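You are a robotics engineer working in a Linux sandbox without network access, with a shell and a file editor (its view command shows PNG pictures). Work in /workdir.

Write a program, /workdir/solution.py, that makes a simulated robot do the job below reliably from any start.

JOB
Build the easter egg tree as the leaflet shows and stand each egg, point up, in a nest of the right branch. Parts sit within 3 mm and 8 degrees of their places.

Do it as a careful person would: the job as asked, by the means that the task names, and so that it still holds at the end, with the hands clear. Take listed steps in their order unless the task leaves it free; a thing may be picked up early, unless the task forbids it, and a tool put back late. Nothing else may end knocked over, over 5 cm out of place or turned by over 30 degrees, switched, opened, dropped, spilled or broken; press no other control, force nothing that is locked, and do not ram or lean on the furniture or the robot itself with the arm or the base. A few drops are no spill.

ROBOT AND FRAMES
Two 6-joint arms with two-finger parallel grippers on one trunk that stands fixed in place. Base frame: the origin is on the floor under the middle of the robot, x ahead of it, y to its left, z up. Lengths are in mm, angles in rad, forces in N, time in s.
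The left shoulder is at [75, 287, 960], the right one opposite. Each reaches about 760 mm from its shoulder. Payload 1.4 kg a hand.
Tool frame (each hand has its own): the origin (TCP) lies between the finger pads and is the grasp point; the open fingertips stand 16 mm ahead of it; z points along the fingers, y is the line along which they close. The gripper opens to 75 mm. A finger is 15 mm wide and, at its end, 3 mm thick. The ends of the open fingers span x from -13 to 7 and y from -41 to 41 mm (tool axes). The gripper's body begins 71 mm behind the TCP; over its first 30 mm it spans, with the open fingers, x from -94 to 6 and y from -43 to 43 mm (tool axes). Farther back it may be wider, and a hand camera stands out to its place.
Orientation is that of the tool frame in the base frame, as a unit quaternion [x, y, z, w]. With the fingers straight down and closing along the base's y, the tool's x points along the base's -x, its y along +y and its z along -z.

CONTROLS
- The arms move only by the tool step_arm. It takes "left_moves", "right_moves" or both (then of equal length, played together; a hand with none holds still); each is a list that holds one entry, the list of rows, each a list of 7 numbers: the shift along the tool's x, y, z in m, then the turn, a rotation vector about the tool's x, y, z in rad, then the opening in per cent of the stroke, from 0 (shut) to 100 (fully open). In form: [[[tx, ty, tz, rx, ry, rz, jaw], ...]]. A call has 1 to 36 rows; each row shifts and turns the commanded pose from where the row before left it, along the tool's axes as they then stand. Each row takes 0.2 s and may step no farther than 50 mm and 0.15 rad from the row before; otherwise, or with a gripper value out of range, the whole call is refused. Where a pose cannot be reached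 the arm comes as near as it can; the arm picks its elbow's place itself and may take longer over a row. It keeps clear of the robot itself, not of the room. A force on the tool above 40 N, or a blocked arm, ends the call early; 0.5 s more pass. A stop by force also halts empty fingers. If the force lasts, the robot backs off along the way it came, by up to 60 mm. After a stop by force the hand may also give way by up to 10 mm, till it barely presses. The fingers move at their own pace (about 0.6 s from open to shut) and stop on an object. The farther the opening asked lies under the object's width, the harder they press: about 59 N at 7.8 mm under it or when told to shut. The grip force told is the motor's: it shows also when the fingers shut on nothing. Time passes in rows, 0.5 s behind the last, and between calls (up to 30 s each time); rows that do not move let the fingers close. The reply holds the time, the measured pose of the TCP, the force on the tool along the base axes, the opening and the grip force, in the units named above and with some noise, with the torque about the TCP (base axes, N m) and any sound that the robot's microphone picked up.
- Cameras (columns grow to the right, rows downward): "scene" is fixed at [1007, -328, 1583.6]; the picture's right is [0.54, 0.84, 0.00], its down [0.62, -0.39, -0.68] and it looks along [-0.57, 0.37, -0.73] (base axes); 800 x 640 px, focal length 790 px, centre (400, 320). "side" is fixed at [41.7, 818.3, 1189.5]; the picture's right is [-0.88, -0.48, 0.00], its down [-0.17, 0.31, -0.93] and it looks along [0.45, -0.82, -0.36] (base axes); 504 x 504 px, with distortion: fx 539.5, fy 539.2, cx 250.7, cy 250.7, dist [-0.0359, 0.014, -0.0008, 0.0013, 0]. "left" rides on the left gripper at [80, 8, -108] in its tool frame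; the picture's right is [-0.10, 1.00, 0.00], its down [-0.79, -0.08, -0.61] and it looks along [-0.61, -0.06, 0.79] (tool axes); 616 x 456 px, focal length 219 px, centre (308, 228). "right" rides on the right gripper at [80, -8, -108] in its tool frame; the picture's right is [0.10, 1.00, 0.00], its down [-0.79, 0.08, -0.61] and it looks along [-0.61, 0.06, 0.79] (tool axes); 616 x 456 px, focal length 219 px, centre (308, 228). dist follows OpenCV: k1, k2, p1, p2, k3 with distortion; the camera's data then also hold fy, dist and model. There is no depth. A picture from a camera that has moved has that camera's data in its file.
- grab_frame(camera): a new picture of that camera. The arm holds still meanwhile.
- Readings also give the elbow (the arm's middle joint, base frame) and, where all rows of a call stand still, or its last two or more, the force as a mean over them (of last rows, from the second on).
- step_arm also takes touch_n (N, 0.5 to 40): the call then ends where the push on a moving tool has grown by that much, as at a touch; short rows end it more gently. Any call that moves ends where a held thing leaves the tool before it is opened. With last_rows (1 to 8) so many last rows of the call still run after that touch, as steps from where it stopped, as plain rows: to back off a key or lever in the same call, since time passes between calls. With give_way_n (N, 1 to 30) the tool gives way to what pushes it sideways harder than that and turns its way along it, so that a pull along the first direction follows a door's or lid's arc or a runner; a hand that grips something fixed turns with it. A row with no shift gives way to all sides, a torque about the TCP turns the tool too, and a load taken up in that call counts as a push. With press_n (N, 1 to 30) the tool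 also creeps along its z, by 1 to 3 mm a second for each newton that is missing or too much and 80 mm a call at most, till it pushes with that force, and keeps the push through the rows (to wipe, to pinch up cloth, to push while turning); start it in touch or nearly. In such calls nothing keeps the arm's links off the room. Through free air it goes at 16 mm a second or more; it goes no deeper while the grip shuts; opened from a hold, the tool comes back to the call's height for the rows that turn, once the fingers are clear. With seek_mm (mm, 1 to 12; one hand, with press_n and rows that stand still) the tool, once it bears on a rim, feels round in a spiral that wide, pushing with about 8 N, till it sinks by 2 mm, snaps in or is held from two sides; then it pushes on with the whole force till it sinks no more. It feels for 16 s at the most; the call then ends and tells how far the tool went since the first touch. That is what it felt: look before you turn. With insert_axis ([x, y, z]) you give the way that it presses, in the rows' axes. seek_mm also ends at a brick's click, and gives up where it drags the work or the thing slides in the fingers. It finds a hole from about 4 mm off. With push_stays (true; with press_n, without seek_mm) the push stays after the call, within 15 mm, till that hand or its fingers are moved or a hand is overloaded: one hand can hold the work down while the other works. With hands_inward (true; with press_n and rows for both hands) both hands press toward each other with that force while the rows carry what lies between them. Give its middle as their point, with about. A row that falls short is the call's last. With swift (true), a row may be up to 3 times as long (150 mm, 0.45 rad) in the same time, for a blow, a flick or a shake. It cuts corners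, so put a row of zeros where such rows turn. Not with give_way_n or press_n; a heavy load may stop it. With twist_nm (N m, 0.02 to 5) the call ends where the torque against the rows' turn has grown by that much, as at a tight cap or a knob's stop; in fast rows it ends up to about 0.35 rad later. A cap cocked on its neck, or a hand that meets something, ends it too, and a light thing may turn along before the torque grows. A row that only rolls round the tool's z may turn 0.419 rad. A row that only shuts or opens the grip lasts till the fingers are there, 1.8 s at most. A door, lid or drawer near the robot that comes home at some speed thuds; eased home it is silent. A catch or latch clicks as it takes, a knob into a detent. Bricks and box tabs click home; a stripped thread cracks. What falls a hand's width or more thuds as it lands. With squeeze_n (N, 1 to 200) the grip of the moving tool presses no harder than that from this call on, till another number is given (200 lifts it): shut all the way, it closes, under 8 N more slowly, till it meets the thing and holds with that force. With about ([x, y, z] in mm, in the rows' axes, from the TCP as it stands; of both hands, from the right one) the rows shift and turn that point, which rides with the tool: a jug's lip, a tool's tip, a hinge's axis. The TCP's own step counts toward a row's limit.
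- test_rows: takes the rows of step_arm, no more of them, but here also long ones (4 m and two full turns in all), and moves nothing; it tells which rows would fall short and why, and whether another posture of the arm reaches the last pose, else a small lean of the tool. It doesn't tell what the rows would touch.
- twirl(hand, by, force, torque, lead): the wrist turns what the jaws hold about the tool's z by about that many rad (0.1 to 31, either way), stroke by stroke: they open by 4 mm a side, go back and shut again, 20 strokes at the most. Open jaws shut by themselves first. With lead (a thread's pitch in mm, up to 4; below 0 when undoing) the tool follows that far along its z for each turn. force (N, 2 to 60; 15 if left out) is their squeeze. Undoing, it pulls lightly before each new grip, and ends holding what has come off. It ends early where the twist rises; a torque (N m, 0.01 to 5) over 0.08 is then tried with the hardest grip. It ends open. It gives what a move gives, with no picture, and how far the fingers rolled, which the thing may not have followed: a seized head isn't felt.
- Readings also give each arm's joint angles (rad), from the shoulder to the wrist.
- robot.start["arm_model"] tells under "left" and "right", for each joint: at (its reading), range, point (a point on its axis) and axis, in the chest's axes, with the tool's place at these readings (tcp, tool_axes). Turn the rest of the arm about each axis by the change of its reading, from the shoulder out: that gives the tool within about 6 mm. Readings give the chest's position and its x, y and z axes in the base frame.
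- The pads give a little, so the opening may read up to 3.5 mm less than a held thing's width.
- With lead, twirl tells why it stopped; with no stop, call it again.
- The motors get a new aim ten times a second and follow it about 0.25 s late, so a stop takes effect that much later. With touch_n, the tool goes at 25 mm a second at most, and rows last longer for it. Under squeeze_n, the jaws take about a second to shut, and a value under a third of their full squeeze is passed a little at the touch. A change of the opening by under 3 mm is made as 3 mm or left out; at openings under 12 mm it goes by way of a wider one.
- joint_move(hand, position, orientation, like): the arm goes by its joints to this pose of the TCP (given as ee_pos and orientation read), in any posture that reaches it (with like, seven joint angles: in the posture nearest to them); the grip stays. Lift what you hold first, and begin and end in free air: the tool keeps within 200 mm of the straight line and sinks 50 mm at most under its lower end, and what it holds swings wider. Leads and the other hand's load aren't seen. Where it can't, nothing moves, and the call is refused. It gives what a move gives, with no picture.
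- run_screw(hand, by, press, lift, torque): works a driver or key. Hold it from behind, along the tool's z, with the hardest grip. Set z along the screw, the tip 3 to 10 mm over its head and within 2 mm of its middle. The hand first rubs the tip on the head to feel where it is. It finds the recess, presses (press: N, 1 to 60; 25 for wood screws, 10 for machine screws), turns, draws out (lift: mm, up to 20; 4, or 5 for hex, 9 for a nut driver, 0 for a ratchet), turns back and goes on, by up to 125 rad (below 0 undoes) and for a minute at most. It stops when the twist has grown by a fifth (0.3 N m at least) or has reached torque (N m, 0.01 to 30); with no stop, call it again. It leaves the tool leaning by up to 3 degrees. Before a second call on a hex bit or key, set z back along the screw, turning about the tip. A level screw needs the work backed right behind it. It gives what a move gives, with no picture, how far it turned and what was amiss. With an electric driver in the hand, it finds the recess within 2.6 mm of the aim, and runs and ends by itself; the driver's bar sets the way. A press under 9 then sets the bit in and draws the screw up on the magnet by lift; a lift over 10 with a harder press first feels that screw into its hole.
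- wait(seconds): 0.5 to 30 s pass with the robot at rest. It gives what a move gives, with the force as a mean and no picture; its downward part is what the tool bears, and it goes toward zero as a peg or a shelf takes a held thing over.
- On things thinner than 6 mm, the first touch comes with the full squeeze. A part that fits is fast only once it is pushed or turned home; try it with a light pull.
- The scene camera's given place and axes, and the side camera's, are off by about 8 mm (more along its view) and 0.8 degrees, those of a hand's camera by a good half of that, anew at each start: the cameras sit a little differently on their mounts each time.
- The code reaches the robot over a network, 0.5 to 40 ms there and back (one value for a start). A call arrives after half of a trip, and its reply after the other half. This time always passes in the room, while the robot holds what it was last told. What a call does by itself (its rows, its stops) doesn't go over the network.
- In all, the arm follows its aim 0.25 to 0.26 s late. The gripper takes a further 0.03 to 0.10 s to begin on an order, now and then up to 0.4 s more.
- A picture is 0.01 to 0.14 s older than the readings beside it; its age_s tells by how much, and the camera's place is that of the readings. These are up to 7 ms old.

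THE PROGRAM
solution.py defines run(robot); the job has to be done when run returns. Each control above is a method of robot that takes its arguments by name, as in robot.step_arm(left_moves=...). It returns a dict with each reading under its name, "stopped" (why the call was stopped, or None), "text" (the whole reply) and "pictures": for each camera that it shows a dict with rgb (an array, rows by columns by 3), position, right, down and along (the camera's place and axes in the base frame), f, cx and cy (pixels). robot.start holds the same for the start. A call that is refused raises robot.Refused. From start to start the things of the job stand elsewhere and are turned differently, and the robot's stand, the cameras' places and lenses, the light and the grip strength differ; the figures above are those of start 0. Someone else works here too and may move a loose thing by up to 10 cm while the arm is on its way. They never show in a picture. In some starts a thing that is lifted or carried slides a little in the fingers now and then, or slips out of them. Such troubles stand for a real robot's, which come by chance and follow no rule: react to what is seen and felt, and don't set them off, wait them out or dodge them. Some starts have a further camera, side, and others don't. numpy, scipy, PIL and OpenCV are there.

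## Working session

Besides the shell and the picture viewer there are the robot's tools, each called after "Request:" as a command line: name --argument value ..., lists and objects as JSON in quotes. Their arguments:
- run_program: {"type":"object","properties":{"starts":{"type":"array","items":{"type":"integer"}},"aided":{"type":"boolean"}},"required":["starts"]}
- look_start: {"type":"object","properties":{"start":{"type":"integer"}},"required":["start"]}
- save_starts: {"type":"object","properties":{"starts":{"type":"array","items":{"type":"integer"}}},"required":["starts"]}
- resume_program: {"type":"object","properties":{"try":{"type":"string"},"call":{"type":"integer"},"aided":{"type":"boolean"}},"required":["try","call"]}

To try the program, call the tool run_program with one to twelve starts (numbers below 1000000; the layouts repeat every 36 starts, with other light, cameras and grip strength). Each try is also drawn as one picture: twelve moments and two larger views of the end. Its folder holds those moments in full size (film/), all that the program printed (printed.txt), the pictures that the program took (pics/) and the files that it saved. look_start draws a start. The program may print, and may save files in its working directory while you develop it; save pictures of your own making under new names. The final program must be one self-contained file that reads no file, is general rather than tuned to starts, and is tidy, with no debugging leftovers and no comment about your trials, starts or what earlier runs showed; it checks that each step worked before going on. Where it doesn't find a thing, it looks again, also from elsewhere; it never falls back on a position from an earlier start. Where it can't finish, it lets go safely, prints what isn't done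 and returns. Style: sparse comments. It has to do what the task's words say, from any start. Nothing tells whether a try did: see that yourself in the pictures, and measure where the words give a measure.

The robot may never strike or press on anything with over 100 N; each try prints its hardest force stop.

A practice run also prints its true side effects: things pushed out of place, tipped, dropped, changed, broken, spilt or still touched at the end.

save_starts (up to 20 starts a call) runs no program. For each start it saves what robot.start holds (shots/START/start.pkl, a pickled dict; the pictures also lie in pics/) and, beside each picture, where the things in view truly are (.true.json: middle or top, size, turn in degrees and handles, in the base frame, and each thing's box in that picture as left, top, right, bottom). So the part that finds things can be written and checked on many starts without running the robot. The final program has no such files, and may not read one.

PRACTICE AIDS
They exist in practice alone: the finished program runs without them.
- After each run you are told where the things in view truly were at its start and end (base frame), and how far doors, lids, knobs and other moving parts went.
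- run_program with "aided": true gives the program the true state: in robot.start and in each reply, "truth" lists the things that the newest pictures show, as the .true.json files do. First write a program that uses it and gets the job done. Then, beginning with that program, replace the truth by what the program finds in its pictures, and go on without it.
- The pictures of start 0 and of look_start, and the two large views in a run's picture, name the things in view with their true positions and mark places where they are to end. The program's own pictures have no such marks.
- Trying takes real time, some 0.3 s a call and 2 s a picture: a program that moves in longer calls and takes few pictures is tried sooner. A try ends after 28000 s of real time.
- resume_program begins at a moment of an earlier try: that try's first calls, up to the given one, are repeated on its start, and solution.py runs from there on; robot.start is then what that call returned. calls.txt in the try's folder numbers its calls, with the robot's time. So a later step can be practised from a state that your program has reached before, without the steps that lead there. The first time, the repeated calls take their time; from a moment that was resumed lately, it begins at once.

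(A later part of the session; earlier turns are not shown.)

```bash
cd /workdir; sed -n 284,560p src/f_job.py
```

```text
            elif set(kinds) & set(self.missing()):
                if len(tour) % 4 == 2 and not overlooked:
                    overlooked = True
                    self.overlook()
                    self.search(np.inf)
                    continue
                (axis, (x, y)), overlooked = tour.pop(0), False
                self.examine(apply(self.board.T, (x, y, 20)), lambda ray: abs(ray[axis]) + 0.2)
            else:
                break
        self.leads = []

    # Moving

    def load(self, arm):
        hand = hand_balls(round(max(arm.opening, arm.jaw)))
        return np.r_[hand, part_balls(arm.held.kind, inv(arm.hand.T) @ arm.held.T)] if arm.held else hand

    def obstacles(self, but):
        return [self.board, self.table, self.leaflet, self.platform] + [part for part in self.parts if part is not but]

    def room(self, arm, more=np.zeros((0, 4))):
        """What is in the arm's way: while a part is missing, that is the whole layer that it may lie in."""
        other = arm.mate
        balls = np.r_[other.balls(other.q, self.load(other)), more] + (0, 0, 0, 12)
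        return Room(self.obstacles(arm.held) + [self.layer] * bool(self.missing()), balls)

    def way(self, arm, goal):
        """A free way to a posture; the other arm is parked if it bars it."""
        if goal is None:
            raise Mishap(f'the {arm.name} arm cannot reach')
        other, hand = arm.mate, self.load(arm)
        barred = apart(self.room(arm).balls, arm.balls(goal, hand)).min() < 15
        way = None if barred else route(arm, goal, self.room(arm), hand, 200)
        if way is None and other is self.steadier:
            way = route(arm, goal, self.room(arm), hand, 1000)
        if way is None and abs(other.q - other.park).max() > 0.1:
            self.relieve()
            aside = route(other, other.park, self.room(other), self.load(other), 1500)
            if aside:
                other.follow(aside)
        way = way or route(arm, goal, self.room(arm), hand, 1500)
        if way is None:
            raise Mishap(f'no free way for the {arm.name} arm')
        return way

    def travel(self, arm, T):
        """Take the tool to T; where the arm is unsure of its place, look before the last stretch."""
        way = self.way(arm, arm.joints(T, 0, SPARE))
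        far = [i for i, q in enumerate(way) if np.linalg.norm((arm.tool(q) - T)[:3, 3]) > 55]
        if far and arm.unsure(way[-1]) > 3:
            arm.follow(way[:far[-1] + 1])
            self.look([arm])
            way = self.way(arm, arm.joints(T, 0, SPARE))
        arm.follow(way)
        if arm.adrift:
            arm.restart()

    def watch(self, arm, target, worth=None, keep_off=np.zeros((0, 4))):
        """Bring the arm's camera to a place with a clear view of the target."""
        room, hand, other, tries = self.room(arm, keep_off), self.load(arm), arm.mate, 0
        points = target + np.array(box((-12, 12), (-12, 12), (-10, 14)))
        for q in vantages(arm, target, worth):
            if room.gap(arm.balls(q, hand)) < 22:
                continue
            fingers = Thing('hand', arm.tool(q), np.ones(6))
            fingers.solids, eye = arm.hand.solids, (fingers.T @ arm.mount)[:3, 3]
            depth = cast(self.parts + [self.platform, other.hand, fingers], eye, unit(points - eye))[0]
            if (depth < np.linalg.norm(points - eye, axis=1) - 45).sum() > 1:
                continue
            way, tries = route(arm, q, self.room(arm), hand, 150), tries + 1
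            if way:
                arm.follow(way)
            if way or tries == 4:
                return bool(way)
        return False

    # Choosing holds

    def best_move(self, kind, start, site, arms, ways, picking, placing):
        """The easiest hold that takes a part from the pose `start` to the site, in one of so many turns, and its pose there."""
        best, goals = SimpleNamespace(cost=np.inf), [site.at(way) for way in range(0, site.ways, site.ways // ways)]
        for arm, family in product(arms, grasps(kind, start, ways)):
            roughness = 0 if not family[0].rough else 3 if site.base.kind not in PEGS else ROUGH if kind in REACH else np.inf
            tools = [goal @ family[0].T for goal in goals]
            costs = [placing(arm, tool, family[0].width + SLACK, site.lift) for tool in tools]
            for (gape, extra), grasp in product(((18, 0), (10, 9)), family):
                cost, opening = min(costs) + extra + roughness, min(grasp.width + gape, STROKE)
                if cost < best.cost and (cost := cost + picking(arm, start @ grasp.T, opening, HOVER)) < best.cost:
                    best = SimpleNamespace(cost=cost, arm=arm, grasp=grasp, opening=opening, site=site,
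                                           end=tools[np.argmin(costs)] @ inv(grasp.T))
        return best

    def nests(self, branches, eggs):
        """The nests of these branches that hold none of these eggs."""
        sites = [Site(branch, pose((side * REACH[branch.kind], 0, NEST_FLOOR)), NEST_TOP - NEST_FLOOR, 72, [branch])
                 for branch in self.tree if branch.kind in branches for side in (-1, 1)]
        return [site for site in sites if not any(site.near(egg) for egg in eggs if egg.kind in EGGS)]

    def stands(self, part, lying, near):
        """Free places to put a part down and take a new hold, the nearest first."""
        rest, yaws = np.eye(4), (0, 90) if part.kind in REACH else range(0, 360, 45) if part.kind == 'bird' else (0,)
        if lying:
            rest, yaws = upright((0, 0, 0), -np.arctan2(part.T[1, 2], part.T[0, 2])) @ pose(R=part.T[:3, :3]), range(0, 360, 45)
            points = apply(rest, skin(part.kind)[0])
            rest = shifted(rest, -np.r_[points.mean(0)[:2], points[:, 2].min()])
        places = [(p, 0) for p in product((-120, -75, -30, 40, 105), range(-330, 331, 55), [0])
                  if np.linalg.norm(apply(self.board.T, p) - self.tree[0].T[:3, 3]) > 165 * (len(self.stack) > 1)]
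        places += [(p, 8) for p in self.rings] * (part.kind in EGGS and not lying)
        room, found, berth = Room([thing for thing in self.parts if thing is not part]), [], 40 if part.kind == 'bird' else 14
        for (p, depth), yaw in product(sorted(places, key=lambda p: np.linalg.norm(apply(self.board.T, p[0]) - near) - 99 * p[1]), yaws):
            local = upright(p, yaw * DEG) @ rest
            points = part_balls(part.kind, local)[:, :3]
            ringed = not depth and self.rings and cdist(self.rings, points).min() < 35
            if (abs(points[:, :2]) < (145, 365)).all() and not ringed and room.gap(part_balls(part.kind, self.board.T @ local), 50) > berth:
                ways = 1 if lying or part.kind == 'bird' else 2 if part.kind in REACH else 24
                found.append(Site(self.board, local, depth, ways, []))
        return found

    def rater(self, part, supports):
        balls = [arm.balls(arm.q, self.load(arm)) + (0, 0, 0, 15) for arm in self.arms if arm is self.steadier]
        return Rater(self.obstacles(part), [self.board, self.table, *supports], np.reshape(balls, (-1, 4)))

    def plan(self, part, site, finishers):
        """The next move of a part toward its site, where one of these arms is to put it: straight there, or to a better hold."""
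        @cache
        def rater(*supports):
            return self.rater(part, supports)

        def move(start, supports, goal):
            for ways in sorted({min(goal.ways, 24), goal.ways}):
                best = self.best_move(part.kind, start, goal, finishers if goal is site else self.free_arms, ways,
                                      rater(*supports), rater(*goal.supports))
                if best.cost < 6:
                    break
            return best

        def via(best, stands, enough, onward):
            for i, stand in enumerate(stands):
                if best.cost < enough + 12 * i / len(stands):
                    break
                first = move(part.T, under, stand)
                if first.cost + 3 < best.cost and not (stand.near(part) and np.trace(stand.offset(part)) > 3.8):
                    first.cost += 3 + onward(first.end, stand.supports)
                    best = min(best, first, key=lambda option: option.cost)
            return best

        under, halfway, lying = part.chain()[1:3], (part.T[:3, 3] + site.base.T[:3, 3]) / 2, lean(part.T) > 0.8
        stands = self.stands(part, False, halfway)
        best = via(move(part.T, under, site), stands, 7, lambda T, on: min(move(T, on, site).cost, 12 if lying else np.inf))
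        if lying and best.cost > 24:
            best = via(best, self.stands(part, True, halfway), 24, lambda T, on: 15 + min(move(T, on, goal).cost for goal in stands[:40:5]))
        return best

    # Handling

    def helpers(self, arm, tool, target):
        """The other arm, if its camera can look across this one's at the target while this one goes to the pose `tool`."""
        other, across = arm.mate, unit((target - arm.eye.T[:3, 3]) * (1, 1, 0))
        there = arm.balls(arm.joints(tool, 0, np.inf), self.load(arm))
        return [other] * (other is self.steadier or self.watch(other, target, lambda ray: np.linalg.norm(np.cross(ray, across)), there))

    def confirm(self, arms, part, least, first):
        """Look at a part that is about to be taken: someone may have moved it."""
        share = self.look(arms)[part]
        hidden = self.views and self.seen[part][0] < 15
        if self.views and not hidden and part.kind in EGGS and (first or share < 0.7):
            share = self.check_egg(part)
        elif self.views and not hidden and part.kind in REACH and share < least + 0.1:
            self.seen[part] = self.seen[part][0], (share := fit_widely(self.views, self.things, part, np.eye(3), (2, 2, 4, 3, 3, 3)).share)
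        if not part.parent and not hidden and (share < least or share < least + 0.15 and likeness(self.views, self.things, part).wrong > 0.25):
            self.forget(part)
        self.review()
        if part not in self.parts:
            raise Mishap(f'the {part.kind} is not where it was')

    def pick(self, part, move, site, least):
        arm, grasp, start = move.arm, move.grasp, part.T
        planned, lying, arm.jaw = start @ grasp.T, lean(start) > 0.8, move.opening
        self.travel(arm, shifted(planned, UP * HOVER))
        eye = (planned @ arm.mount)[:3, 3]
        blind = eye[2] < planned[2, 3] - 10 or blocked(Room(self.obstacles(part)), planned, eye)
        arms = [arm] + (self.helpers(arm, planned, middle(part)) if blind else [])
        part.loosen((3, 3, 0, 0, 0, 0 if part.kind in EGGS and not lying else 5))
        for attempt in range(5):
            self.confirm(arms, part, least - 0.1 * bool(attempt), not attempt)
            if part.kind == 'trunk piece' and not attempt:
                fit_spin(self.views, self.things, part)
            if site.holds(part):
                raise Mishap(f'the {part.kind} is in its place after all')
            grasp = min((other for family in grasps(part.kind, part.T, move.site.ways) for other in family),
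                        key=lambda other: np.linalg.norm((part.T @ other.T - planned)[:3] * (1, 1, 1, 0.005)))
            goal = part.T @ grasp.T
            change, off = twist(inv(planned) @ goal), (goal - arm.hand.T)[:3, 3]
            if np.linalg.norm(change[3:]) > 30 * DEG or not np.isfinite(self.easiest_way(arm, part, move.site, grasp.T, grasp.width)[0]):
                raise Mishap(f'the {part.kind} is turned otherwise than it seemed')
            if abs(off @ arm.hand.T[:3, 1]) < 2 and abs(off[2]) < 1.8 and np.linalg.norm(off) < 3:
                break
            if attempt:
                arm.hit(goal, UP * 8)
                continue
            if np.linalg.norm(off[:2]) > 6:
                arm.line(shifted(goal, -UP * off[2]))
            arm.line(goal)
        arm.shut(20 if part.kind in EGGS else 40)
        if not -4.5 < arm.opening - grasp.width < 3:
            arm.open(move.opening)
            self.forget(part)
            raise Mishap(f'no hold on the {part.kind}')
        if part.kind in EGGS and not lying and not part.parent and self.ringed(part):
            self.rings = [ring for ring in self.rings if np.linalg.norm(ring - self.footing(part)) > 20] + [self.footing(part)]
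        # The pads bring the part to the middle between them.
        tool, point = arm.hand.T, apply(part.T, grasp.point)
        part.put(shifted(part.T, -tool[:3, 1] * apply(inv(tool), point)[1]), (1, 1, 0.4, 1.5, 1.5, 3 * (part.kind not in EGGS) + 0.1))
        arm.held = part
        self.look(arms)
        part.put(part.T, (0.3, 0.3, 0.3, 1, 1, 2), arm.eye)
        arm.rise(HOVER)

    def tool_for(self, arm, T):
        return T @ inv(arm.held.T) @ arm.hand.T

    def track(self, arms, slide):
        """Look, allowing for the held part having slid by about `slide` mm, and try wider if it does not fit."""
        arm, part = arms[0], arms[0].held
        hold = part.local
        part.loosen(np.array([1, 1, 1.5, 1.7, 1.7, 1.7]) * slide)
        share = self.look(arms)[part]
        if not self.views:
            return
        poor = 0.45 if part.kind == 'bird' else 0.6
        if share < poor + 0.15:
            share = fit_slid(self.views, self.things, part, arm.hand.T[:3, 2]).share
        painted = part.kind in EGGS and fit_paint(self.views, self.things, part)
        if painted and slant(painted.T, part.T) > 5 * DEG:
            keep_best(part, [painted])
        if share < poor and not painted and fit_widely(self.views, self.things, part, arm.hand.T[:3, :3], (5, 0.5, 6, 2, 12, 2)).wrong > 0.35:
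            part.local = hold
            raise Mishap(f'the {part.kind} is not in the fingers as it was')
        if part.kind == 'trunk piece':
            # Glints along its peg would draw the fit round its axis.
            part.local = part.local @ upright((0, 0, 0), heading(inv(part.local) @ hold))
        if slide <= 1 and np.linalg.norm(twist(inv(hold) @ part.local)[3:]) > 13 * DEG:
            raise Mishap(f'the {part.kind} has turned in the fingers')

    def entry_miss(self, arm, tip):
        """How far beside the tip the shoulder alone would bring the held part's socket; its height; the shoulder's way."""
        mouth = arm.held.T[:3, 3]
        arc = np.cross(arm.before[:3, :3] @ turn(2, arm.q[0])[:, 1], mouth - apply(arm.foot, links(arm.q)[0]))
        height = mouth[2] - tip[2, 3]
        return abs((mouth - arc * height / arc[2] - tip[:3, 3]) @ tip[:3, :2]).max(), height, arc / arc[2], -arc[2]

    def enter(self, arms, site, way):
        """Line the held part's socket up with the peg and lower it over the tip, trying round about if it stands on it."""
        arm = arms[0]
        arm.line(self.tool_for(arm, site.at(way, site.depth + 10)))
        self.track(arms, 0.3)
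        for x, y, yaw in [(0, 0, 0), (0, 0, 0), (0, 0, 4.5), (0, 0, -4.5), (1, 1, 0), (-1, -1, 0), (1, -1, 0), (-1, 1, 0), (0, 0, 9), (0, 0, -9)]:
            def tip():
                return site.at(way, site.depth) @ upright((x, y, 0), yaw * DEG)

            for attempt in range(14):
                arm.hit(self.tool_for(arm, shifted(tip(), 3.5 * self.entry_miss(arm, tip())[2])), UP * 9)
                if self.entry_miss(arm, tip())[0] < 0.7 + 0.04 * attempt or attempt % 5 == 4:
                    self.track(arms, 0.2)
                    if self.entry_miss(arm, tip())[0] < 0.55 + 0.04 * attempt:
                        break
            miss, height, _, lever = self.entry_miss(arm, tip())
            if miss < 2.5:
                arm.dip((height + 5) / lever)
                for _ in range(2):
                    if self.entry_miss(arm, tip())[1] > -3:
                        arm.line(self.tool_for(arm, shifted(tip(), -7 * UP)), 5)
                if self.entry_miss(arm, tip())[1] < -3:
                    self.track(arms, 1)
                    if self.entry_miss(arm, tip())[1] < -2:
                        arm.held.local = arm.held.local @ upright((0, 0, 0), -yaw * DEG * (arm.held.kind == 'trunk piece'))
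```

```bash
cd /workdir; cat src/d_arm.py; cat dev/hooks.py; cat build.sh
```

```text
# ---------------------------------------------------------------- arms

class Mishap(Exception):
    """A step did not go as it should."""


UPPER, FORE, WRIST, BEND, TCP = 264.0, 252.24, 74.0, 0.24017, np.array([44.0, 0.0, 166.3])
LOWEST = np.array([-2.3, -1.45, 0.44, -1.47, -1.47, -1.97])
HIGHEST = np.array([2.3, 1.97, 2.95, 1.47, 1.47, 1.97])
PLAY = np.array([3.0, 1.0, 0.7, 0.8, 2.0, 1.3]) / 1000
LAG = np.array([(-7, -28, -22, -19, -13, -13), (6, 22, 16, 16, 11, 12)]) / 1000
# How far off the joints' zeros, their sag, the pose of the arm's foot and that of the camera's mount may be.
DOUBT = np.diag(np.r_[0.018, 0.025, 0.025, 0.055, 0.05, 0.055, [0.014] * 6, np.repeat([11, 0.012, 3.5, 0.008], 3)] ** 2)
STROKE, SPARE = 75.0, 0.055


def links(q):
    """The middles of the shoulder, the elbow and both wrist joints, from the arm's foot."""
    pitch = np.cumsum(q[1:4]) - (0, BEND, 0)
    out = 20 + np.r_[0, np.cumsum((UPPER, FORE, WRIST) * np.sin(pitch))]
    return np.c_[out * np.cos(q[0]), out * np.sin(q[0]), np.r_[0, np.cumsum((UPPER, FORE, WRIST) * np.cos(pitch))]]


def forward(q):
    R = turn(2, q[0]) @ turn(1, q[1] + q[2] + q[3]) @ turn(0, q[4]) @ turn(2, q[5])
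    return pose(links(q)[3] + R @ TCP, R)


def inverse(T):
    wrist = T[:3, 3] - T[:3, :3] @ TCP
    swing = np.arctan2(wrist[1], wrist[0])
    M = turn(2, swing).T @ T[:3, :3]
    pitch = np.arctan2(M[0, 2], M[2, 2]) % (2 * np.pi)
    out, up = np.hypot(wrist[0], wrist[1]) - 20 - WRIST * np.sin(pitch), wrist[2] - WRIST * np.cos(pitch)
    bend = np.arccos(np.clip((out ** 2 + up ** 2 - UPPER ** 2 - FORE ** 2) / (2 * UPPER * FORE), -1, 1))
    lift = np.arctan2(out, up) - np.arctan2(FORE * np.sin(bend), UPPER + FORE * np.cos(bend))
    return np.array([swing, lift, bend + BEND, pitch - lift - bend - BEND,
                     -np.arcsin(np.clip(M[1, 2], -1, 1)), np.arctan2(M[1, 0], M[1, 1])])


def load(q):
    """Roughly, the weight's lever on each joint."""
    levers = 0.62 * np.sin(np.cumsum(q[1:4]))
    return np.r_[0, np.cumsum(levers[::-1])[::-1], 0.4 * np.sin(q[4]) * np.cos(q[1:4].sum()), 0]


def slopes(f, x):
    """How the pose f(x) moves, in its own axes, with each element of x."""
    back = inv(f(x))
    return np.array([twist(back @ f(x + d)) for d in 1e-5 * np.eye(len(x))]).T / 1e-5


@cache
def hand_balls(opening):
    """Balls (x, y, z, radius) that fill out the hand, in the tool's axes."""
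    z = np.array([15.5, 9, 1, -8, -18, -28, -38, -49, -60])
    backs, thicks = np.interp(-z, (-16, 11, 37, 60), (-7, -26, -47, -92)), np.interp(-z, (-16, 11, 37, 60), (3, 7, 17, 24))
    balls = [(x, side * (opening / 2 + y), c, np.interp(-c, (0, 60), (0, 4)))
             for c, back, thick in zip(z, backs, thicks) for x in np.linspace(back, 6.5, int((6.5 - back) / 11) + 2)
             for side in (-1, 1) for y in (0, thick)]
    balls += [(x, y, -79, 10) for x in np.linspace(-86, -2, 7) for y in np.linspace(-35, 35, 6)]
    balls += [(-44, 0, c, 32) for c in (-105, -125, -145, -170)] + [(-82, 0, -98, 17)]
    return np.array(balls + [(x, 0, -120, 13) for x in range(-5, 75, 15)] + [(86, y, -116, 17) for y in (-7, 7)])


class Arm:
    """One arm: its readings, a running estimate of how they differ from the truth, and its moves."""

    def __init__(self, robot, name):
        self.robot, self.name, self.sign = robot, name, 1 if name == 'right' else -1
        self.foot = pose((60, -300 * self.sign, 960))
        self.read(robot.start)
        self.command, self.adrift, self.jaw, self.side, self.held, self.mate = self.told, False, STROKE, np.zeros(6), None, None
        picture = robot.start['pictures'].get(name) or robot.grab_frame(camera=name)['pictures'][name]
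        self.mount = inv(self.told) @ camera(picture)
        self.lag, self.bias, self.doubt = LAG.copy(), np.zeros(24), DOUBT.copy()
        self.eye, self.tone, self.forearm = Body(np.eye(4)), None, Thing('forearm', np.eye(4), np.ones(6))
        self.hand = Thing('hand', inv(self.mount), (4, 4, 4, 0.3, 0.3, 0.3), self.eye)
        self.predict()
        self.home = self.joints(pose((340, -250 * self.sign, 970), downward(0, 5 * DEG)))
        self.park = self.joints(pose((280, -460 * self.sign, 970), downward(-0.5 * self.sign, 0)))

    def read(self, reply):
        self.reply, self.opening = reply, reply[self.name + '_grip_width']
        j = reply[self.name + '_joint angles']
        self.told = pose(reply[self.name + '_ee_pos'], Rotation.from_quat(reply[self.name + '_orientation']).as_matrix())
        # The joint angles are told more coarsely than the tool's pose.
        q, scale = np.array([j[0], j[1], j[3], j[4], j[5] - np.pi / 2, j[6]]), np.repeat([10, 1400], 3)
        q[[0, 4, 5]] *= self.sign
        J, off = slopes(forward, q) * scale[:, None], twist(inv(self.foot @ forward(q)) @ self.told) * scale
        self.q = q + np.linalg.solve(J.T @ J + np.eye(6) * 1e6, J.T @ off)

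    def snap(self):
        self.predict()
        return View(self.robot.grab_frame(camera=self.name)['pictures'][self.name], self.eye)

    def eye_at(self, q, side, bias):
        true = q + bias[:6] + bias[6:12] * load(q) - PLAY * side
        return self.foot @ screw(bias[12:18]) @ forward(true) @ self.mount @ screw(bias[18:])

    def predict(self):
        self.eye.local = self.expected = self.eye_at(self.q, self.side, self.bias)
        self.H = slopes(lambda bias: self.eye_at(self.q, self.side, bias), self.bias)
        self.eye.cov = self.spread = self.H @ self.doubt @ self.H.T + np.diag(np.repeat([0.1, 3e-4], 3) ** 2)
        self.before = self.foot @ screw(self.bias[12:18])
        self.after = self.mount @ screw(self.bias[18:]) @ self.hand.local
        self.hand.solids = hand_shape(self.opening)
        self.forearm.local = self.foot @ pose(links(self.q)[1], turn(2, self.q[0]) @ turn(1, self.q[1] + self.q[2] - BEND))

    def allow(self):
        """Raise the doubt until it covers the camera's pose as first fitted; further fits keep to what was expected."""
        seen = self.eye.local
        off = twist(inv(self.expected) @ seen)
        for share in 0.002 * 2.0 ** np.arange(10):
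            if off @ np.linalg.solve(self.spread, off) < 30:
                break
            self.doubt = self.doubt + share * DOUBT
            self.predict()
        self.eye.local, self.eye.rest, self.eye.cov = seen, self.expected, self.spread

    def learn(self):
        """Take the camera's pose as fitted to a picture into the estimate."""
        seen, cov = self.eye.local, self.eye.cov
        gain = self.doubt @ self.H.T @ np.linalg.inv(self.spread)
        for _ in range(2):
            self.bias = self.bias + gain @ twist(inv(self.eye_at(self.q, self.side, self.bias)) @ seen)
        self.doubt = self.doubt - gain @ (self.spread - cov) @ gain.T
        self.predict()

    def tool(self, q, side=0):
        return self.before @ forward(q + self.bias[:6] + self.bias[6:12] * load(q) - PLAY * side) @ self.after

    def unsure(self, q):
        """By how many mm the tool may lie beside where it is expected at q."""
        J = slopes(lambda bias: self.eye_at(q, 0, bias) @ self.hand.local, self.bias)[:3]
        return np.sqrt(np.trace(J @ self.doubt @ J.T))

    def joints(self, T, side=0, spare=0):
        """The readings at which the tool is truly at T, or None if they lie over `spare` beyond the ranges in use."""
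        q = inverse(inv(self.before) @ T @ inv(self.after)) - self.bias[:6] + PLAY * side
        q = q - self.bias[6:12] * load(q)
        return q if (q > LOWEST - spare).all() and (q < HIGHEST + spare).all() and q[2] + self.bias[2] > 0.3 else None

    def balls(self, q, hand):
        """Balls that fill out the arm at q, with the given ones in its hand."""
        joints = apply(self.foot, links(q))
        motor = joints[3] - turn(2, q[0]) @ turn(1, q[1:4].sum()) @ (62, 0, 0)
        limbs = np.concatenate([np.linspace(a, b, n) for a, b, n in zip(joints, joints[1:], (5, 7, 2))] + [[motor]])[2:]
        return np.r_[np.c_[apply(self.tool(q), hand[:, :3]), hand[:, 3]], np.c_[limbs, np.full(len(limbs), 42)]]

    def aim(self, q):
        return self.foot @ forward(np.clip(q, LOWEST - SPARE, HIGHEST + SPARE))

    def send(self, aims, rest, **options):
        """Command the joint angles one after the other, then hold still for `rest` rows."""
        rows, jaw = [], float(np.clip(self.jaw / STROKE * 100, 0, 100))
        for goal in map(self.aim, aims):
            whole = twist(inv(self.command) @ goal)
            for left in range(int(max(np.linalg.norm(whole[:3]) / 48, np.linalg.norm(whole[3:]) / 0.145)) + 1, 0, -1):
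                d = twist(inv(self.command) @ goal) / left
                self.command = self.command @ screw(d)
                rows.append([*map(float, d[:3] / 1000), *map(float, d[3:]), jaw])
        rows += [[0, 0, 0, 0, 0, 0, jaw]] * rest
        start = self.q
        for i in range(0, len(rows), 36):
            reply = self.robot.step_arm(**{self.name + '_moves': [rows[i:i + 36]]}, **options)
            trouble = reply['stopped'] or next((key for key in reply if 'out of reach' in key), None)
            self.read(reply)
            self.mate.read(reply)
            if reply['stopped']:
                self.mate.command = self.mate.told
            if trouble:
                self.restart()
                break
            if self.held and self.opening < 8:
                trouble = f'the {self.held.kind} is lost'
                break
        self.doubt[:6, :6] += np.eye(6) * (0.004 ** 2 * np.linalg.norm(self.q - start) + 0.0003 ** 2)
        self.predict()
        if trouble:
            raise Mishap(f'the {self.name} arm stopped: {trouble}')

    def restart(self):
        """After a stop, make the commanded pose a known one again."""
        self.command, self.adrift = self.aim(inverse(inv(self.foot) @ shifted(self.told, UP * 3))), False
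        try:
            self.robot.joint_move(hand=self.name, position=self.command[:3, 3].tolist(), like=list(self.reply[self.name + '_joint angles']),
                                  orientation=Rotation.from_matrix(self.command[:3, :3]).as_quat().tolist())
        except self.robot.Refused:
            self.command, self.adrift = self.told, True
        self.read(self.robot.wait(seconds=0.5))
        self.predict()

    def friction(self, q):
        """By how much each joint trails its command at q, going down and going up its range."""
        return self.lag * (1 + 0.6 * (abs(load(q)) - (0, 1, 0.68, 0.2, 0.1, 0)))

    def follow(self, route, pace=42, free=True):
        """Go through the joint angles of the route, at `pace` mm a row, commanding ahead by the joints' friction.

        The commands end in the middle of the friction, where no joint creeps on. A free move shows the friction.
        """
        aims, q, run = [], self.q, np.zeros(6)
        for goal in route:
            d = twist(inv(forward(q)) @ forward(goal))
            count = int(max(np.linalg.norm(d[:3]) / pace, np.linalg.norm(d[3:]) / 0.12, abs(goal - q).max() / 0.15)) + 1
            step = (goal - q) / count
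            for _ in range(count):
                q, run = q + step, np.where(step * run > 0, run + step, step)
                self.side = np.clip(self.side + step / 0.003, -1, 1)
                aims.append(q + ([1 - self.side, 1 + self.side] * self.friction(q)).mean(0))
        self.send(aims + [aims[-1], aims[-1], q + self.friction(q).mean(0)], 0)
        for i in np.flatnonzero(free & (abs(run) > 0.009)):
            self.lag[int(run[i] > 0), i] += 0.4 * np.clip(q[i] - self.q[i], -0.01, 0.01)
        self.lag = LAG * np.clip(self.lag / LAG, 0.15, 1.8)

    def line(self, T, pace=14):
        """Take the tool straight to T."""
        start = self.hand.T
        d = twist(inv(start) @ T)
        count = int(np.linalg.norm(d[:3]) / 25) + 1
        route = [self.joints(start @ screw(d * (k + 1) / count), 0, SPARE) for k in range(count)]
        if route[-1] is None:
            raise Mishap(f'the {self.name} arm cannot reach')
        self.follow([q for q in route if q is not None], pace, free=False)

    def rise(self, height):
        """Lift the tool as far toward this height as the arm reaches, leaning it a little if that helps."""
        start = self.hand.T
        goals = [shifted(start, UP * up) @ pose(R=turn(1, tilt * DEG)) for up in np.linspace(height, 0, 5) for tilt in (0, -3, 3, -6, 6)]
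        self.line(next((T for T in goals if self.joints(T, 0, SPARE / 2) is not None), start))

    def run_up(self, away):
        """A small step in all joints, enough to free each from its friction, that moves the tool about by `away`."""
        J = self.hand.T[:3, :3] @ slopes(self.tool, self.q)[:3]
        least, plain = np.array([9, 20, 16, 16, 15, 15]) / 1000, np.linalg.pinv(J) @ away
        steps = [signs * np.maximum(least, signs * plain) for signs in map(np.array, product((-1, 1), repeat=6))]
        return min((step for step in steps if step[1] < 0), key=lambda step: np.linalg.norm(J @ step - away))

    def hit(self, T, away):
        """Back off and come to T, so that every joint ends moving and lands alike each time."""
        back = self.run_up(away)
        q = self.joints(T, -np.sign(back), SPARE)
        if q is None:
            raise Mishap(f'the {self.name} arm cannot reach')
        self.follow([q + back, q + back, q + back / 2, q], 40)

    def dip(self, angle):
        """Lower the arm by the shoulder alone; friction holds the other joints where they are."""
        easy, shoulder = self.q + self.friction(self.q).mean(0), np.eye(6)[1]
        lead, self.side[1] = np.ptp(self.friction(self.q)[:, 1]) / 2, 1
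        self.send([easy + shoulder * (lead + angle * k / 3) for k in (1, 2, 3, 3, 3)] + [easy + shoulder * angle], 0)

    def shut(self, force):
        self.jaw = 0
        self.send([], 3, squeeze_n=force)

    def open(self, opening):
        """Stop leaning on what is held, then let go."""
        self.send([self.q + self.friction(self.q).mean(0)], 0)
        self.jaw = opening
        self.send([], 1)


# ---------------- dev hooks
import pickle as _pk, time as _tm, traceback as _tb
_LOG = open('log.txt', 'w'); _SN = []; _J = [None]; _N = [0, 0]
np.set_printoptions(precision=1, suppress=True, linewidth=220)
def dbg(*a):
    print('[%d %.0fs]' % (_N[0], _T[0]), *a, file=_LOG, flush=True)
_T = [0.0]; _TRUTH = [None]; _TR = {}; _CAP = 2100
class _Rob:
    def __init__(s, r): s.r = r; s.start = r.start; s.Refused = r.Refused
    def __getattr__(s, n):
        f = getattr(s.r, n)
        def g(**k):
            _N[0] += 1
            try: out = f(**k)
            except s.r.Refused as e: dbg('REPLY refused', n, e); raise
            _T[0] = out.get('time', _T[0])
            if n == 'grab_frame': _N[1] += 1; _TRUTH[0] = out.get('truth'); _TR[_N[1]] = out.get('truth')
            if _T[0] > _CAP: raise TimeoutError('cap')
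            if out.get('stopped') or 'sound' in out.get('text', '').lower(): dbg('REPLY', n, out.get('stopped'), [l for l in out['text'].split('\n') if 'sound' in l.lower()])
            return out
        return g
def _state(job):
    bodies = [job.board] + job.parts + [a.hand for a in job.arms] + [a.eye for a in job.arms]
    return dict(bodies=[(getattr(b, 'kind', 'eye'), b.local.copy(), b.cov.copy(), bodies.index(b.parent) if b.parent in bodies else None) for b in bodies],
                tree=[bodies.index(p) for p in job.tree], sites={bodies.index(p): (bodies.index(x.base), x.local, x.depth, x.ways, x.place) for p, x in job.sites.items() if p in bodies and x.base in bodies}, rings=list(job.rings), steadier=job.steadier and job.steadier.name, overseer=job.overseer.T, call=_N[0], pic=_N[1],
                arms=[{k: (v.copy() if hasattr(v, 'copy') else v) for k, v in vars(a).items() if k not in ('robot', 'eye', 'hand', 'held', 'forearm', 'mate')} | dict(held=bodies.index(a.held) if a.held in bodies else None, reply={k: v for k, v in a.reply.items() if k not in ('pictures', 'arm_model', 'truth')}) for a in job.arms])
def _wrap(cls, name, after=None, before=None):
    f = getattr(cls, name)
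    def g(s, *a, **k):
        t = _tm.process_time(); b = before(s, *a, **k) if before else None
        out = f(s, *a, **k)
        if after: after(s, out, b, _tm.process_time() - t, *a, **k)
        return out
    setattr(cls, name, g)
def _pp(T): return '%s lean %.1f hd %.1f' % (T[:3, 3], lean(T) / DEG, heading(T) / DEG)
def _short(k): return ''.join(w[0] for w in k.split()) if ' ' in k else k[:2]
_MER = []
_wrap(View, 'locate', lambda s, o, b, t, *a: _MER.append(o))
_ft = fit_tipping
def fit_tipping(views, things, thing):
    T = thing.T; _ft(views, things, thing); dbg('  tipping', thing.kind, twist(inv(T) @ thing.T)[3:] / DEG)
_fs = fit_spin
def fit_spin(views, things, thing):
    T = thing.T; _fs(views, things, thing); dbg('  spin', thing.kind, 'by %.1f' % (twist(inv(T) @ thing.T)[5] / DEG), 'hd %.1f' % (heading(thing.T) / DEG))
_fw = fit_widely
def fit_widely(views, things, thing, *a):
    T = thing.T; s = _fw(views, things, thing, *a); d = twist(inv(T) @ thing.T)
    dbg('  wide', thing.kind, 'share %.2f' % s.share, d[:3], d[3:] / DEG); return s
_fsl = fit_slid
def fit_slid(views, things, thing, way):
    T = thing.T; s = _fsl(views, things, thing, way); dbg('  slid', thing.kind, 'share %.2f by %.1f' % (s.share, (thing.T - T)[:3, 3] @ way)); return s
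_fly = fit_lying
def fit_lying(views, things, egg):
    s = _fly(views, things, egg); dbg('  lying', egg.kind, 'share %.2f' % s.share, _pp(egg.T)); return s
_fp = fit_paint
def fit_paint(views, things, egg):
    s = _fp(views, things, egg); dbg('  paint', egg.kind, *(['z %.1f share %.2f slant %.0f lean %.0f' % (s.paint, s.share, slant(s.T, egg.T) / DEG, lean(s.T) / DEG)] if s else ['-'])); return s
_fl = fit_tilt
def fit_tilt(views, things, egg, usual):
    t = _tm.process_time(); s = _fl(views, things, egg, usual); d = inv(usual) @ egg.T
    dbg('  tilt', egg.kind, 'share %.2f q %.2f' % (s.share, s.quality), _pp(d), '%.1fs' % (_tm.process_time() - t)); return s
def _look_b(s, arms):
    _MER.clear(); _SN.append(dict(before=_state(s), arms=[a.name for a in arms])); return [a.eye.T for a in arms], [a.held.local if a.held else None for a in arms]
def _look_a(s, seen, b, t, arms):
    _SN[-1]['after'] = _state(s)
    d = [twist(inv(e) @ a.eye.T) for e, a in zip(b[0], arms)]
    hd = ['held %s %s' % (twist(inv(h) @ a.held.local)[:3], twist(inv(h) @ a.held.local)[3:] / DEG) for h, a in zip(b[1], arms) if h is not None and a.held]
    seen = s.seen
    dbg('look#%d' % (len(_SN) - 1), *['%s %.1fmm %.1fdeg m%.2f' % (a.name[0], np.linalg.norm(x[:3]), np.linalg.norm(x[3:]) / DEG, m) for a, x, m in zip(arms, d, _MER)], *hd,
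        ' '.join('%s:%d/%.0f' % (_short(k.kind), v[0], v[1] * 100) for k, v in seen.items() if v[0] > 15 and (v[1] < 0.6 or k.parent in [a.eye for a in arms] and k.kind != 'hand')), '%.1fs' % t)
_wrap(Job, 'look', _look_a, _look_b)
def _search_a(s, out, b, t, *a):
    dbg('search %.1fs' % t, 'missing', s.missing(), '; '.join('%s %s' % (_short(p.kind), _pp(inv(s.board.T) @ p.T)) for p in s.parts if p not in b))
_wrap(Job, 'search', _search_a, lambda s, *a: list(s.parts))
_wrap(Job, 'survey', lambda s, *a: (dbg('board', _pp(s.board.T), 'hands', [twist(a.mount @ a.hand.local)[:3] for a in s.arms]), _SN.append(dict(after=_state(s), arms=['left', 'right']))))
def _plan_a(s, m, b, t, part, site, f):
    dbg('plan %.1fs' % t, part.kind, _pp(part.T), 'cost %.1f' % m.cost, *([m.arm.name, 'to', m.site.base.kind, m.end[:3, 3], 'tilt %.0f rough %d' % (np.arcsin(m.grasp.T[2, 0]) / DEG, m.grasp.rough)] if np.isfinite(m.cost) else []))
_wrap(Job, 'plan', _plan_a)
_wrap(Job, 'entry_miss', lambda s, o, b, t, arm, tip: dbg('  miss %.2f h %.1f' % o[:2], np.round((arm.held.T[:3, 3] - o[2] * o[1] - tip[:3, 3])[:2], 2).tolist()) if _tb.extract_stack()[-3].line.startswith(('if self.entry',)) else None)
def _force(a): return np.array(a.reply[a.name + '_contact_force'])
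_wrap(Arm, 'line', lambda s, o, b, t, T, *a, **k: dbg('  line', s.name[0], 'err', (s.hand.T - T)[:3, 3], 'F', _force(s)))
_wrap(Arm, 'hit', lambda s, o, b, t, T, *a, **k: dbg('  hit', s.name[0], 'err', (s.hand.T - T)[:3, 3]))
_wrap(Arm, 'dip', lambda s, o, b, t, *a: dbg('  dip', s.name[0], 'moved', (s.hand.T - b)[:3, 3], 'F', _force(s)), lambda s, *a: s.hand.T)
_wrap(Arm, 'shut', lambda s, o, b, t, *a: dbg('  grip', s.name[0], a, s.opening, s.reply[s.name + '_gripper_force']))
_wrap(Arm, 'open', lambda s, o, b, t, *a: dbg('  open', s.name[0], a, s.opening))
_wrap(Job, 'watch', lambda s, o, b, t, arm, target, *a, **k: dbg('watch %.1fs' % t, arm.name, o, 'eye-target', arm.eye.T[:3, 3] - target))
_wrap(Job, 'travel', lambda s, o, b, t, arm, T, *a, **k: dbg('travel %.1fs' % t, arm.name, 'err', (arm.tool(arm.q) - T)[:3, 3]))
_wrap(Job, 'relieve', None, lambda s: s.steadier and dbg('RELIEVE', s.steadier.name))
_wrap(Job, 'shed', None, lambda s, a: dbg('SHED'))
_wrap(Job, 'study', lambda s, o, b, t, e: dbg('STUDY', e.kind, _pp(e.T)))
_wrap(Job, 'overlook', lambda s, *a: dbg('OVERLOOK'))
_wrap(Job, 'forget', None, lambda s, p: dbg('FORGET', p.kind, _pp(p.T)))
_wrap(Job, 'put', lambda s, o, b, t, arm, site: dbg('PUT', b.kind, 'on', site.base.kind, _pp(inv(site.at()) @ b.T), 'holds', site.holds(b), '| tree leans', np.array([lean(p.T) / DEG for p in s.tree[2:]])), lambda s, arm, site: arm.held)
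_wrap(Job, '__init__', lambda s, *a: _J.__setitem__(0, s))
_wrap(Job, "inspect", lambda s, *a: dbg("INSPECT", np.array([s.askew(x) / DEG for x in s.stack]), '; '.join('%s %s' % (_short(p.kind), _pp(x.offset(p))) for p, x in s.sites.items() if p in s.parts)))
_print = print
def print(*a, **k):
    if 'file' not in k: dbg('>>', *a)
    _print(*a, **k)
_run = run
def run(robot):
    try:
        _run(_Rob(robot))
    except Exception:
        dbg(_tb.format_exc()); _print('CRASH', _tb.format_exc()[-300:])
    finally:
        if _J[0]: _SN.append(dict(after=_state(_J[0]), arms=[]))
        _pk.dump(_SN, open('snaps.pkl', 'wb')); _pk.dump(_TR, open('truth.pkl', 'wb'))
_wrap(Job, 'square', lambda s, o, b, t, p: dbg('SQUARED', p.kind, 'from %.1f' % b, 'to', np.array([s.askew(x) / DEG for x in s.stack])), lambda s, p: s.askew(p) / DEG)
#!/bin/bash
cd /workdir
cat src/a_geom.py src/b_shapes.py src/c_vision.py src/d_arm.py src/e_plan.py src/f_job.py > dev/clean.py
if [ "$1" = final ]; then cp dev/clean.py solution.py; else cat dev/clean.py dev/hooks.py $1 > solution.py; fi
python3 -m py_compile solution.py && wc -l dev/clean.py
```

```bash
cd /workdir; cat src/e_plan.py
```

```text
# ---------------------------------------------------------------- planning

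CEILING, LEVERS = 1040, np.array([450, 450, 330, 220, 160, 90])
FINGER = np.array([(6.5, 16), (-7, 16), (-26, -11)])


def downward(swing, tilt):
    """The fingers pointing down, then tilted about their closing line (below 0: the camera goes low) and swung round."""
    return turn(2, swing) @ np.diag([-1.0, 1, -1]) @ turn(1, tilt)


def apart(a, b):
    return cdist(a[:, :3], b[:, :3]) - a[:, 3:] - b[:, 3]


class Room:
    """What is in the way: the solids of some things, and some balls."""

    def __init__(self, things, balls=np.zeros((0, 4))):
        placed = [(thing.T, solid) for thing in things for solid in thing.solids]
        self.bounds = np.array([[*apply(T, solid.centre), solid.radius] for T, solid in placed]).reshape(-1, 4)
        self.planes, self.balls = [solid.planes @ inv(T) for T, solid in placed], balls

    def gap(self, balls, least=25.0):
        near = apart(self.bounds, balls) < least
        for i in np.flatnonzero(near.any(1)):
            some, planes = balls[near[i]], self.planes[i]
            least = min(least, ((some[:, :3] @ planes[:, :3].T + planes[:, 3]).max(1) - some[:, 3]).min())
        return apart(self.balls, balls).min(initial=least)


def fixture(points, parent, stuff='grip'):
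    thing = Thing('fixture', np.eye(4), np.ones(6))
    thing.parent, thing.solids = parent, [Solid(points, stuff, UNSEEN)]
    return thing


def part_balls(kind, T):
    return np.c_[apply(T, skin(kind)[0][::2]), np.ones(len(skin(kind)[0][::2]))]


def grasps(kind, T, ways):
    """Ways to hold a part that rests at T, in families that come to the same where it may be set down in `ways` turns.

    A hold gives the tool's pose in the part's axes and the point and width between the pads; a rough one is less sure.
    """
    lying, families = lean(T) > 0.8, {}
    swings, tilts = np.arange(0, 360, 360 / max(ways, 24)), range(-90, 36, 10 if ways < 30 else 5)
    if lying:
        swings = np.arctan2(T[2, 1], T[2, 0]) / DEG + np.array([0, 180, -15, 15, 165, 195])
        tilts = [sign * tilt for sign in (-1, 1) for tilt in (35, 42, 48, 55, 62, 75, 90, 105, 120)]

    def hold(point, clear, width, swings=swings, tilts=tilts, rough=False, axes=np.eye(3)):
        """The point between the pads, the height that the fingertips stay above, the width and how the hand may be turned."""
        return point, clear, width, swings, tilts, rough, axes

    if kind in REACH:
        holds = [hold((0, 0, 7), 2.5, 24.6, (0, 180), range(-60, 31, 5))]
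        holds += [hold((x, 0, 9), 2.5, 45.8, (0, 30, 150, 180, 210, 330), (-20, -35, -45, -55), True) for x in (-REACH[kind], REACH[kind])]
    elif kind == 'bird':
        holds = [hold((0, 0, 50.5), 0, 58, (90, 270), rough=True) if lying else hold((0, 0, 37), 27, 14.8, (0, 180))]
    elif kind == 'trunk piece' and lying:
        along = T[:3, :3].T @ turn(2, np.arctan2(T[1, 2], T[0, 2]))
        holds = [hold((0, 0, 21), 6, 27), hold((0, 0, 31), 0, 62, (90, 270), (15, 0, -20, -40), True, along)]
    else:
        holds = [hold((0, 0, 24), 6, 27) if kind == 'trunk piece' else hold((0, 0, 24.5), 14.5, 42)]
    bottom = apply(T, np.concatenate([solid.points for solid in SHAPES[kind]]))[:, 2].min()
    for point, clear, width, swings, tilts, rough, axes in holds:
        for swing, tilt in product(swings, tilts):
            R, depth = axes @ downward(swing * DEG, tilt * DEG), 3
            for M, spare in ((T[:3, :3] @ R, apply(T, point)[2] - bottom - 2.5), (R, point[2] - clear)):
                if M[2, 2] < -0.45:
                    depth = max(depth, ((-FINGER @ M[2, ::2]).max() + abs(M[2, 1]) * (width / 2 + 12) - spare) / -M[2, 2])
            grasp = SimpleNamespace(T=pose(point - R[:, 2] * min(depth, 14), R), point=point, width=width, rough=rough)
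            turns = (swing + 0.01) * ways // 360
            families.setdefault(rounded(upright((0, 0, 0), -turns * 2 * np.pi / ways) @ grasp.T), []).append(grasp)
    return list(families.values())


def rounded(T):
    return (np.rint(T[:3] * [50, 50, 50, 2] + 0.01) + 0.0).tobytes()


def blocked(room, T, eye):
    """Whether something stands between the eye and the fingers at T."""
    return room.gap(np.c_[np.linspace(eye, T[:3, 3], 9)[1:-2], np.full(6, 4)], 0) < 0


def strain(q):
    """A cost for postures near the ends of the joints' ranges, and for a stretched arm."""
    if q is None:
        return np.inf
    left = np.minimum(q - LOWEST, HIGHEST - q)
    return ((60 * np.maximum(0.2 - left, 0) ** 2 + 250 * np.maximum(-left, 0)).sum()
            + 40 * max(load(q)[1] - 1.45, 0) ** 2 + 120 * max(0.7 - q[2], 0) ** 2 + 4 * max(1.1 - q[2], 0) ** 2)


class Rater:
    """Rates the tool's poses at a place and straight above it, by the arm's posture and the room round the hand."""

    def __init__(self, things, supports, balls):
        self.room, self.floor, self.known = Room([thing for thing in things if thing not in supports], balls), Room(supports), {}

    def __call__(self, arm, T, opening, lift, lenience=0):
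        key = arm, opening, lift, rounded(T)
            self.known[key] = self.rate(arm, T, hand_balls(opening), lift, lenience)

    def rate(self, arm, T, hand, lift, lenience):
        postures, cost = [arm.joints(shifted(T, UP * up), 0, 0.035 + 0.01 * lenience) for up in (0, lift)], 0
        if postures[0] is None or postures[1] is None:
            return np.inf
        for q in (*postures, np.mean(postures, 0)):
            balls = arm.balls(q, hand)
            gap = min(self.room.gap(balls, 14), self.floor.gap(balls[balls[:, 3] > 5], 14))
            sunk = -self.floor.gap(balls, 0)
            if gap < -3.5 - 2.5 * lenience or sunk > 1 + 1.5 * lenience:
                return np.inf
            cost = max(cost, strain(q) + ((14 - gap) / 4) ** 2 + 6 * max(3 - gap, 0) + 15 * sunk + q[4] ** 2 / 2)
        over = arm.joints(shifted(T, UP * (lift + 40)))
        roofed = over is not None and self.room.gap(arm.balls(over, hand), 8) < 8
        return cost + 5 * roofed + 3 * blocked(self.room, T, (T @ arm.mount)[:3, 3]) + (T[2, 0] + 0.2) ** 2 * 2 + max(q[0] * arm.sign, 0)


def route(arm, goal, room, hand, effort):
    """Joint angles, one a row, that take the arm to the goal well clear of the room but for both ends; or None."""
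    rng, ends = np.random.default_rng(0), [(balls, room.gap(balls)) for balls in (arm.balls(q, hand) for q in (arm.q, goal))]
    front = np.flatnonzero(hand[:, 3] < 2)

    def free(q):
        balls = arm.balls(q, hand)
        margin = min([20] + [gap - 1 + 0.15 * max(np.linalg.norm((balls - end)[front], axis=1).max() - 35, 0) for end, gap in ends])
        return balls[0, 2] < CEILING and room.gap(balls, margin) >= margin

    def between(a, b, step):
        return np.linspace(a, b, int(np.linalg.norm(arm.balls(a, hand) - arm.balls(b, hand), axis=1).max() / step) + 2)[1:]

    def grow(tree, aim):
        """Lengthen the tree's nearest path toward the aim as far as it is free."""
        path = min(tree, key=lambda path: np.linalg.norm((path[-1] - aim) * LEVERS))
        way = list(takewhile(free, between(path[-1], aim, 8)))
        if way:
            tree.append(path + way[-1:])
        return way and way[-1]

    trees, aim = ([[arm.q]], [[goal]]), goal
    for turn_no in range(effort):
        near, far = trees[turn_no % 2], trees[1 - turn_no % 2]
        reached = [] if aim is None else grow(near, aim)
        if len(reached) and np.array_equal(grow(far, reached), reached):
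            break
        if rng.random() < 0.6:
            step = rng.normal(size=3) * rng.choice([10, 40]) + UP * rng.choice([20, 70])
            aim = arm.joints(shifted(arm.tool(far[rng.integers(len(far))][-1]), step))
        else:
            aim = np.clip(rng.dirichlet([1, 1, 1]) @ [arm.q, goal, arm.home] + rng.normal(size=6) * 0.3, LOWEST, HIGHEST)
    else:
        return None
    corners = trees[0][-1] + trees[1][-1][::-1]
    marks, q, rows = [q for a, b in zip(corners, corners[1:]) for q in between(a, b, 30)], arm.q, []
    while marks:
        k = next((k for k in range(len(marks) - 1, 0, -1) if all(map(free, between(q, marks[k], 8)[::-1]))), 0)
        spent = 0
        for q in between(q, marks[k], 4):
            spent += 4 / np.clip(1.6 * room.gap(arm.balls(q, hand)), 8, 40)
            if spent >= 0.9:
                rows, spent = rows + [q], 0
        marks, rows = marks[k + 1:], rows + [q]
    return rows


def vantages(arm, target, worth):
    """Postures with the target in the camera's view, the best first: near, and with a line of sight of high worth."""
    found = []
    for bearing, out, up, aside, tilt in product(range(0, 360, 30), (70, 120, 180, 260), (40, 90, 150), (0, -35, 35, -70, 70), (0, -20, -40)):
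        T = pose(target + turn(2, bearing * DEG) @ (-out, 0, up), downward((bearing + aside) * DEG, tilt * DEG))
        camera = T @ arm.mount
        x, y, z = apply(inv(camera), target)
        if abs(x) < 0.95 * z and -0.7 * z < y < 0.45 * z and T[2, 3] < 1030:
            q, ray = arm.joints(T), target - camera[:3, 3]
            if strain(q) < 1:
                found.append(((worth(unit(ray)) if worth else 1) * 200 / max(np.linalg.norm(ray), 190) - 0.06 * np.linalg.norm(q - arm.q), q))
    return [q for _, q in sorted(found, key=lambda pair: -pair[0])]
```

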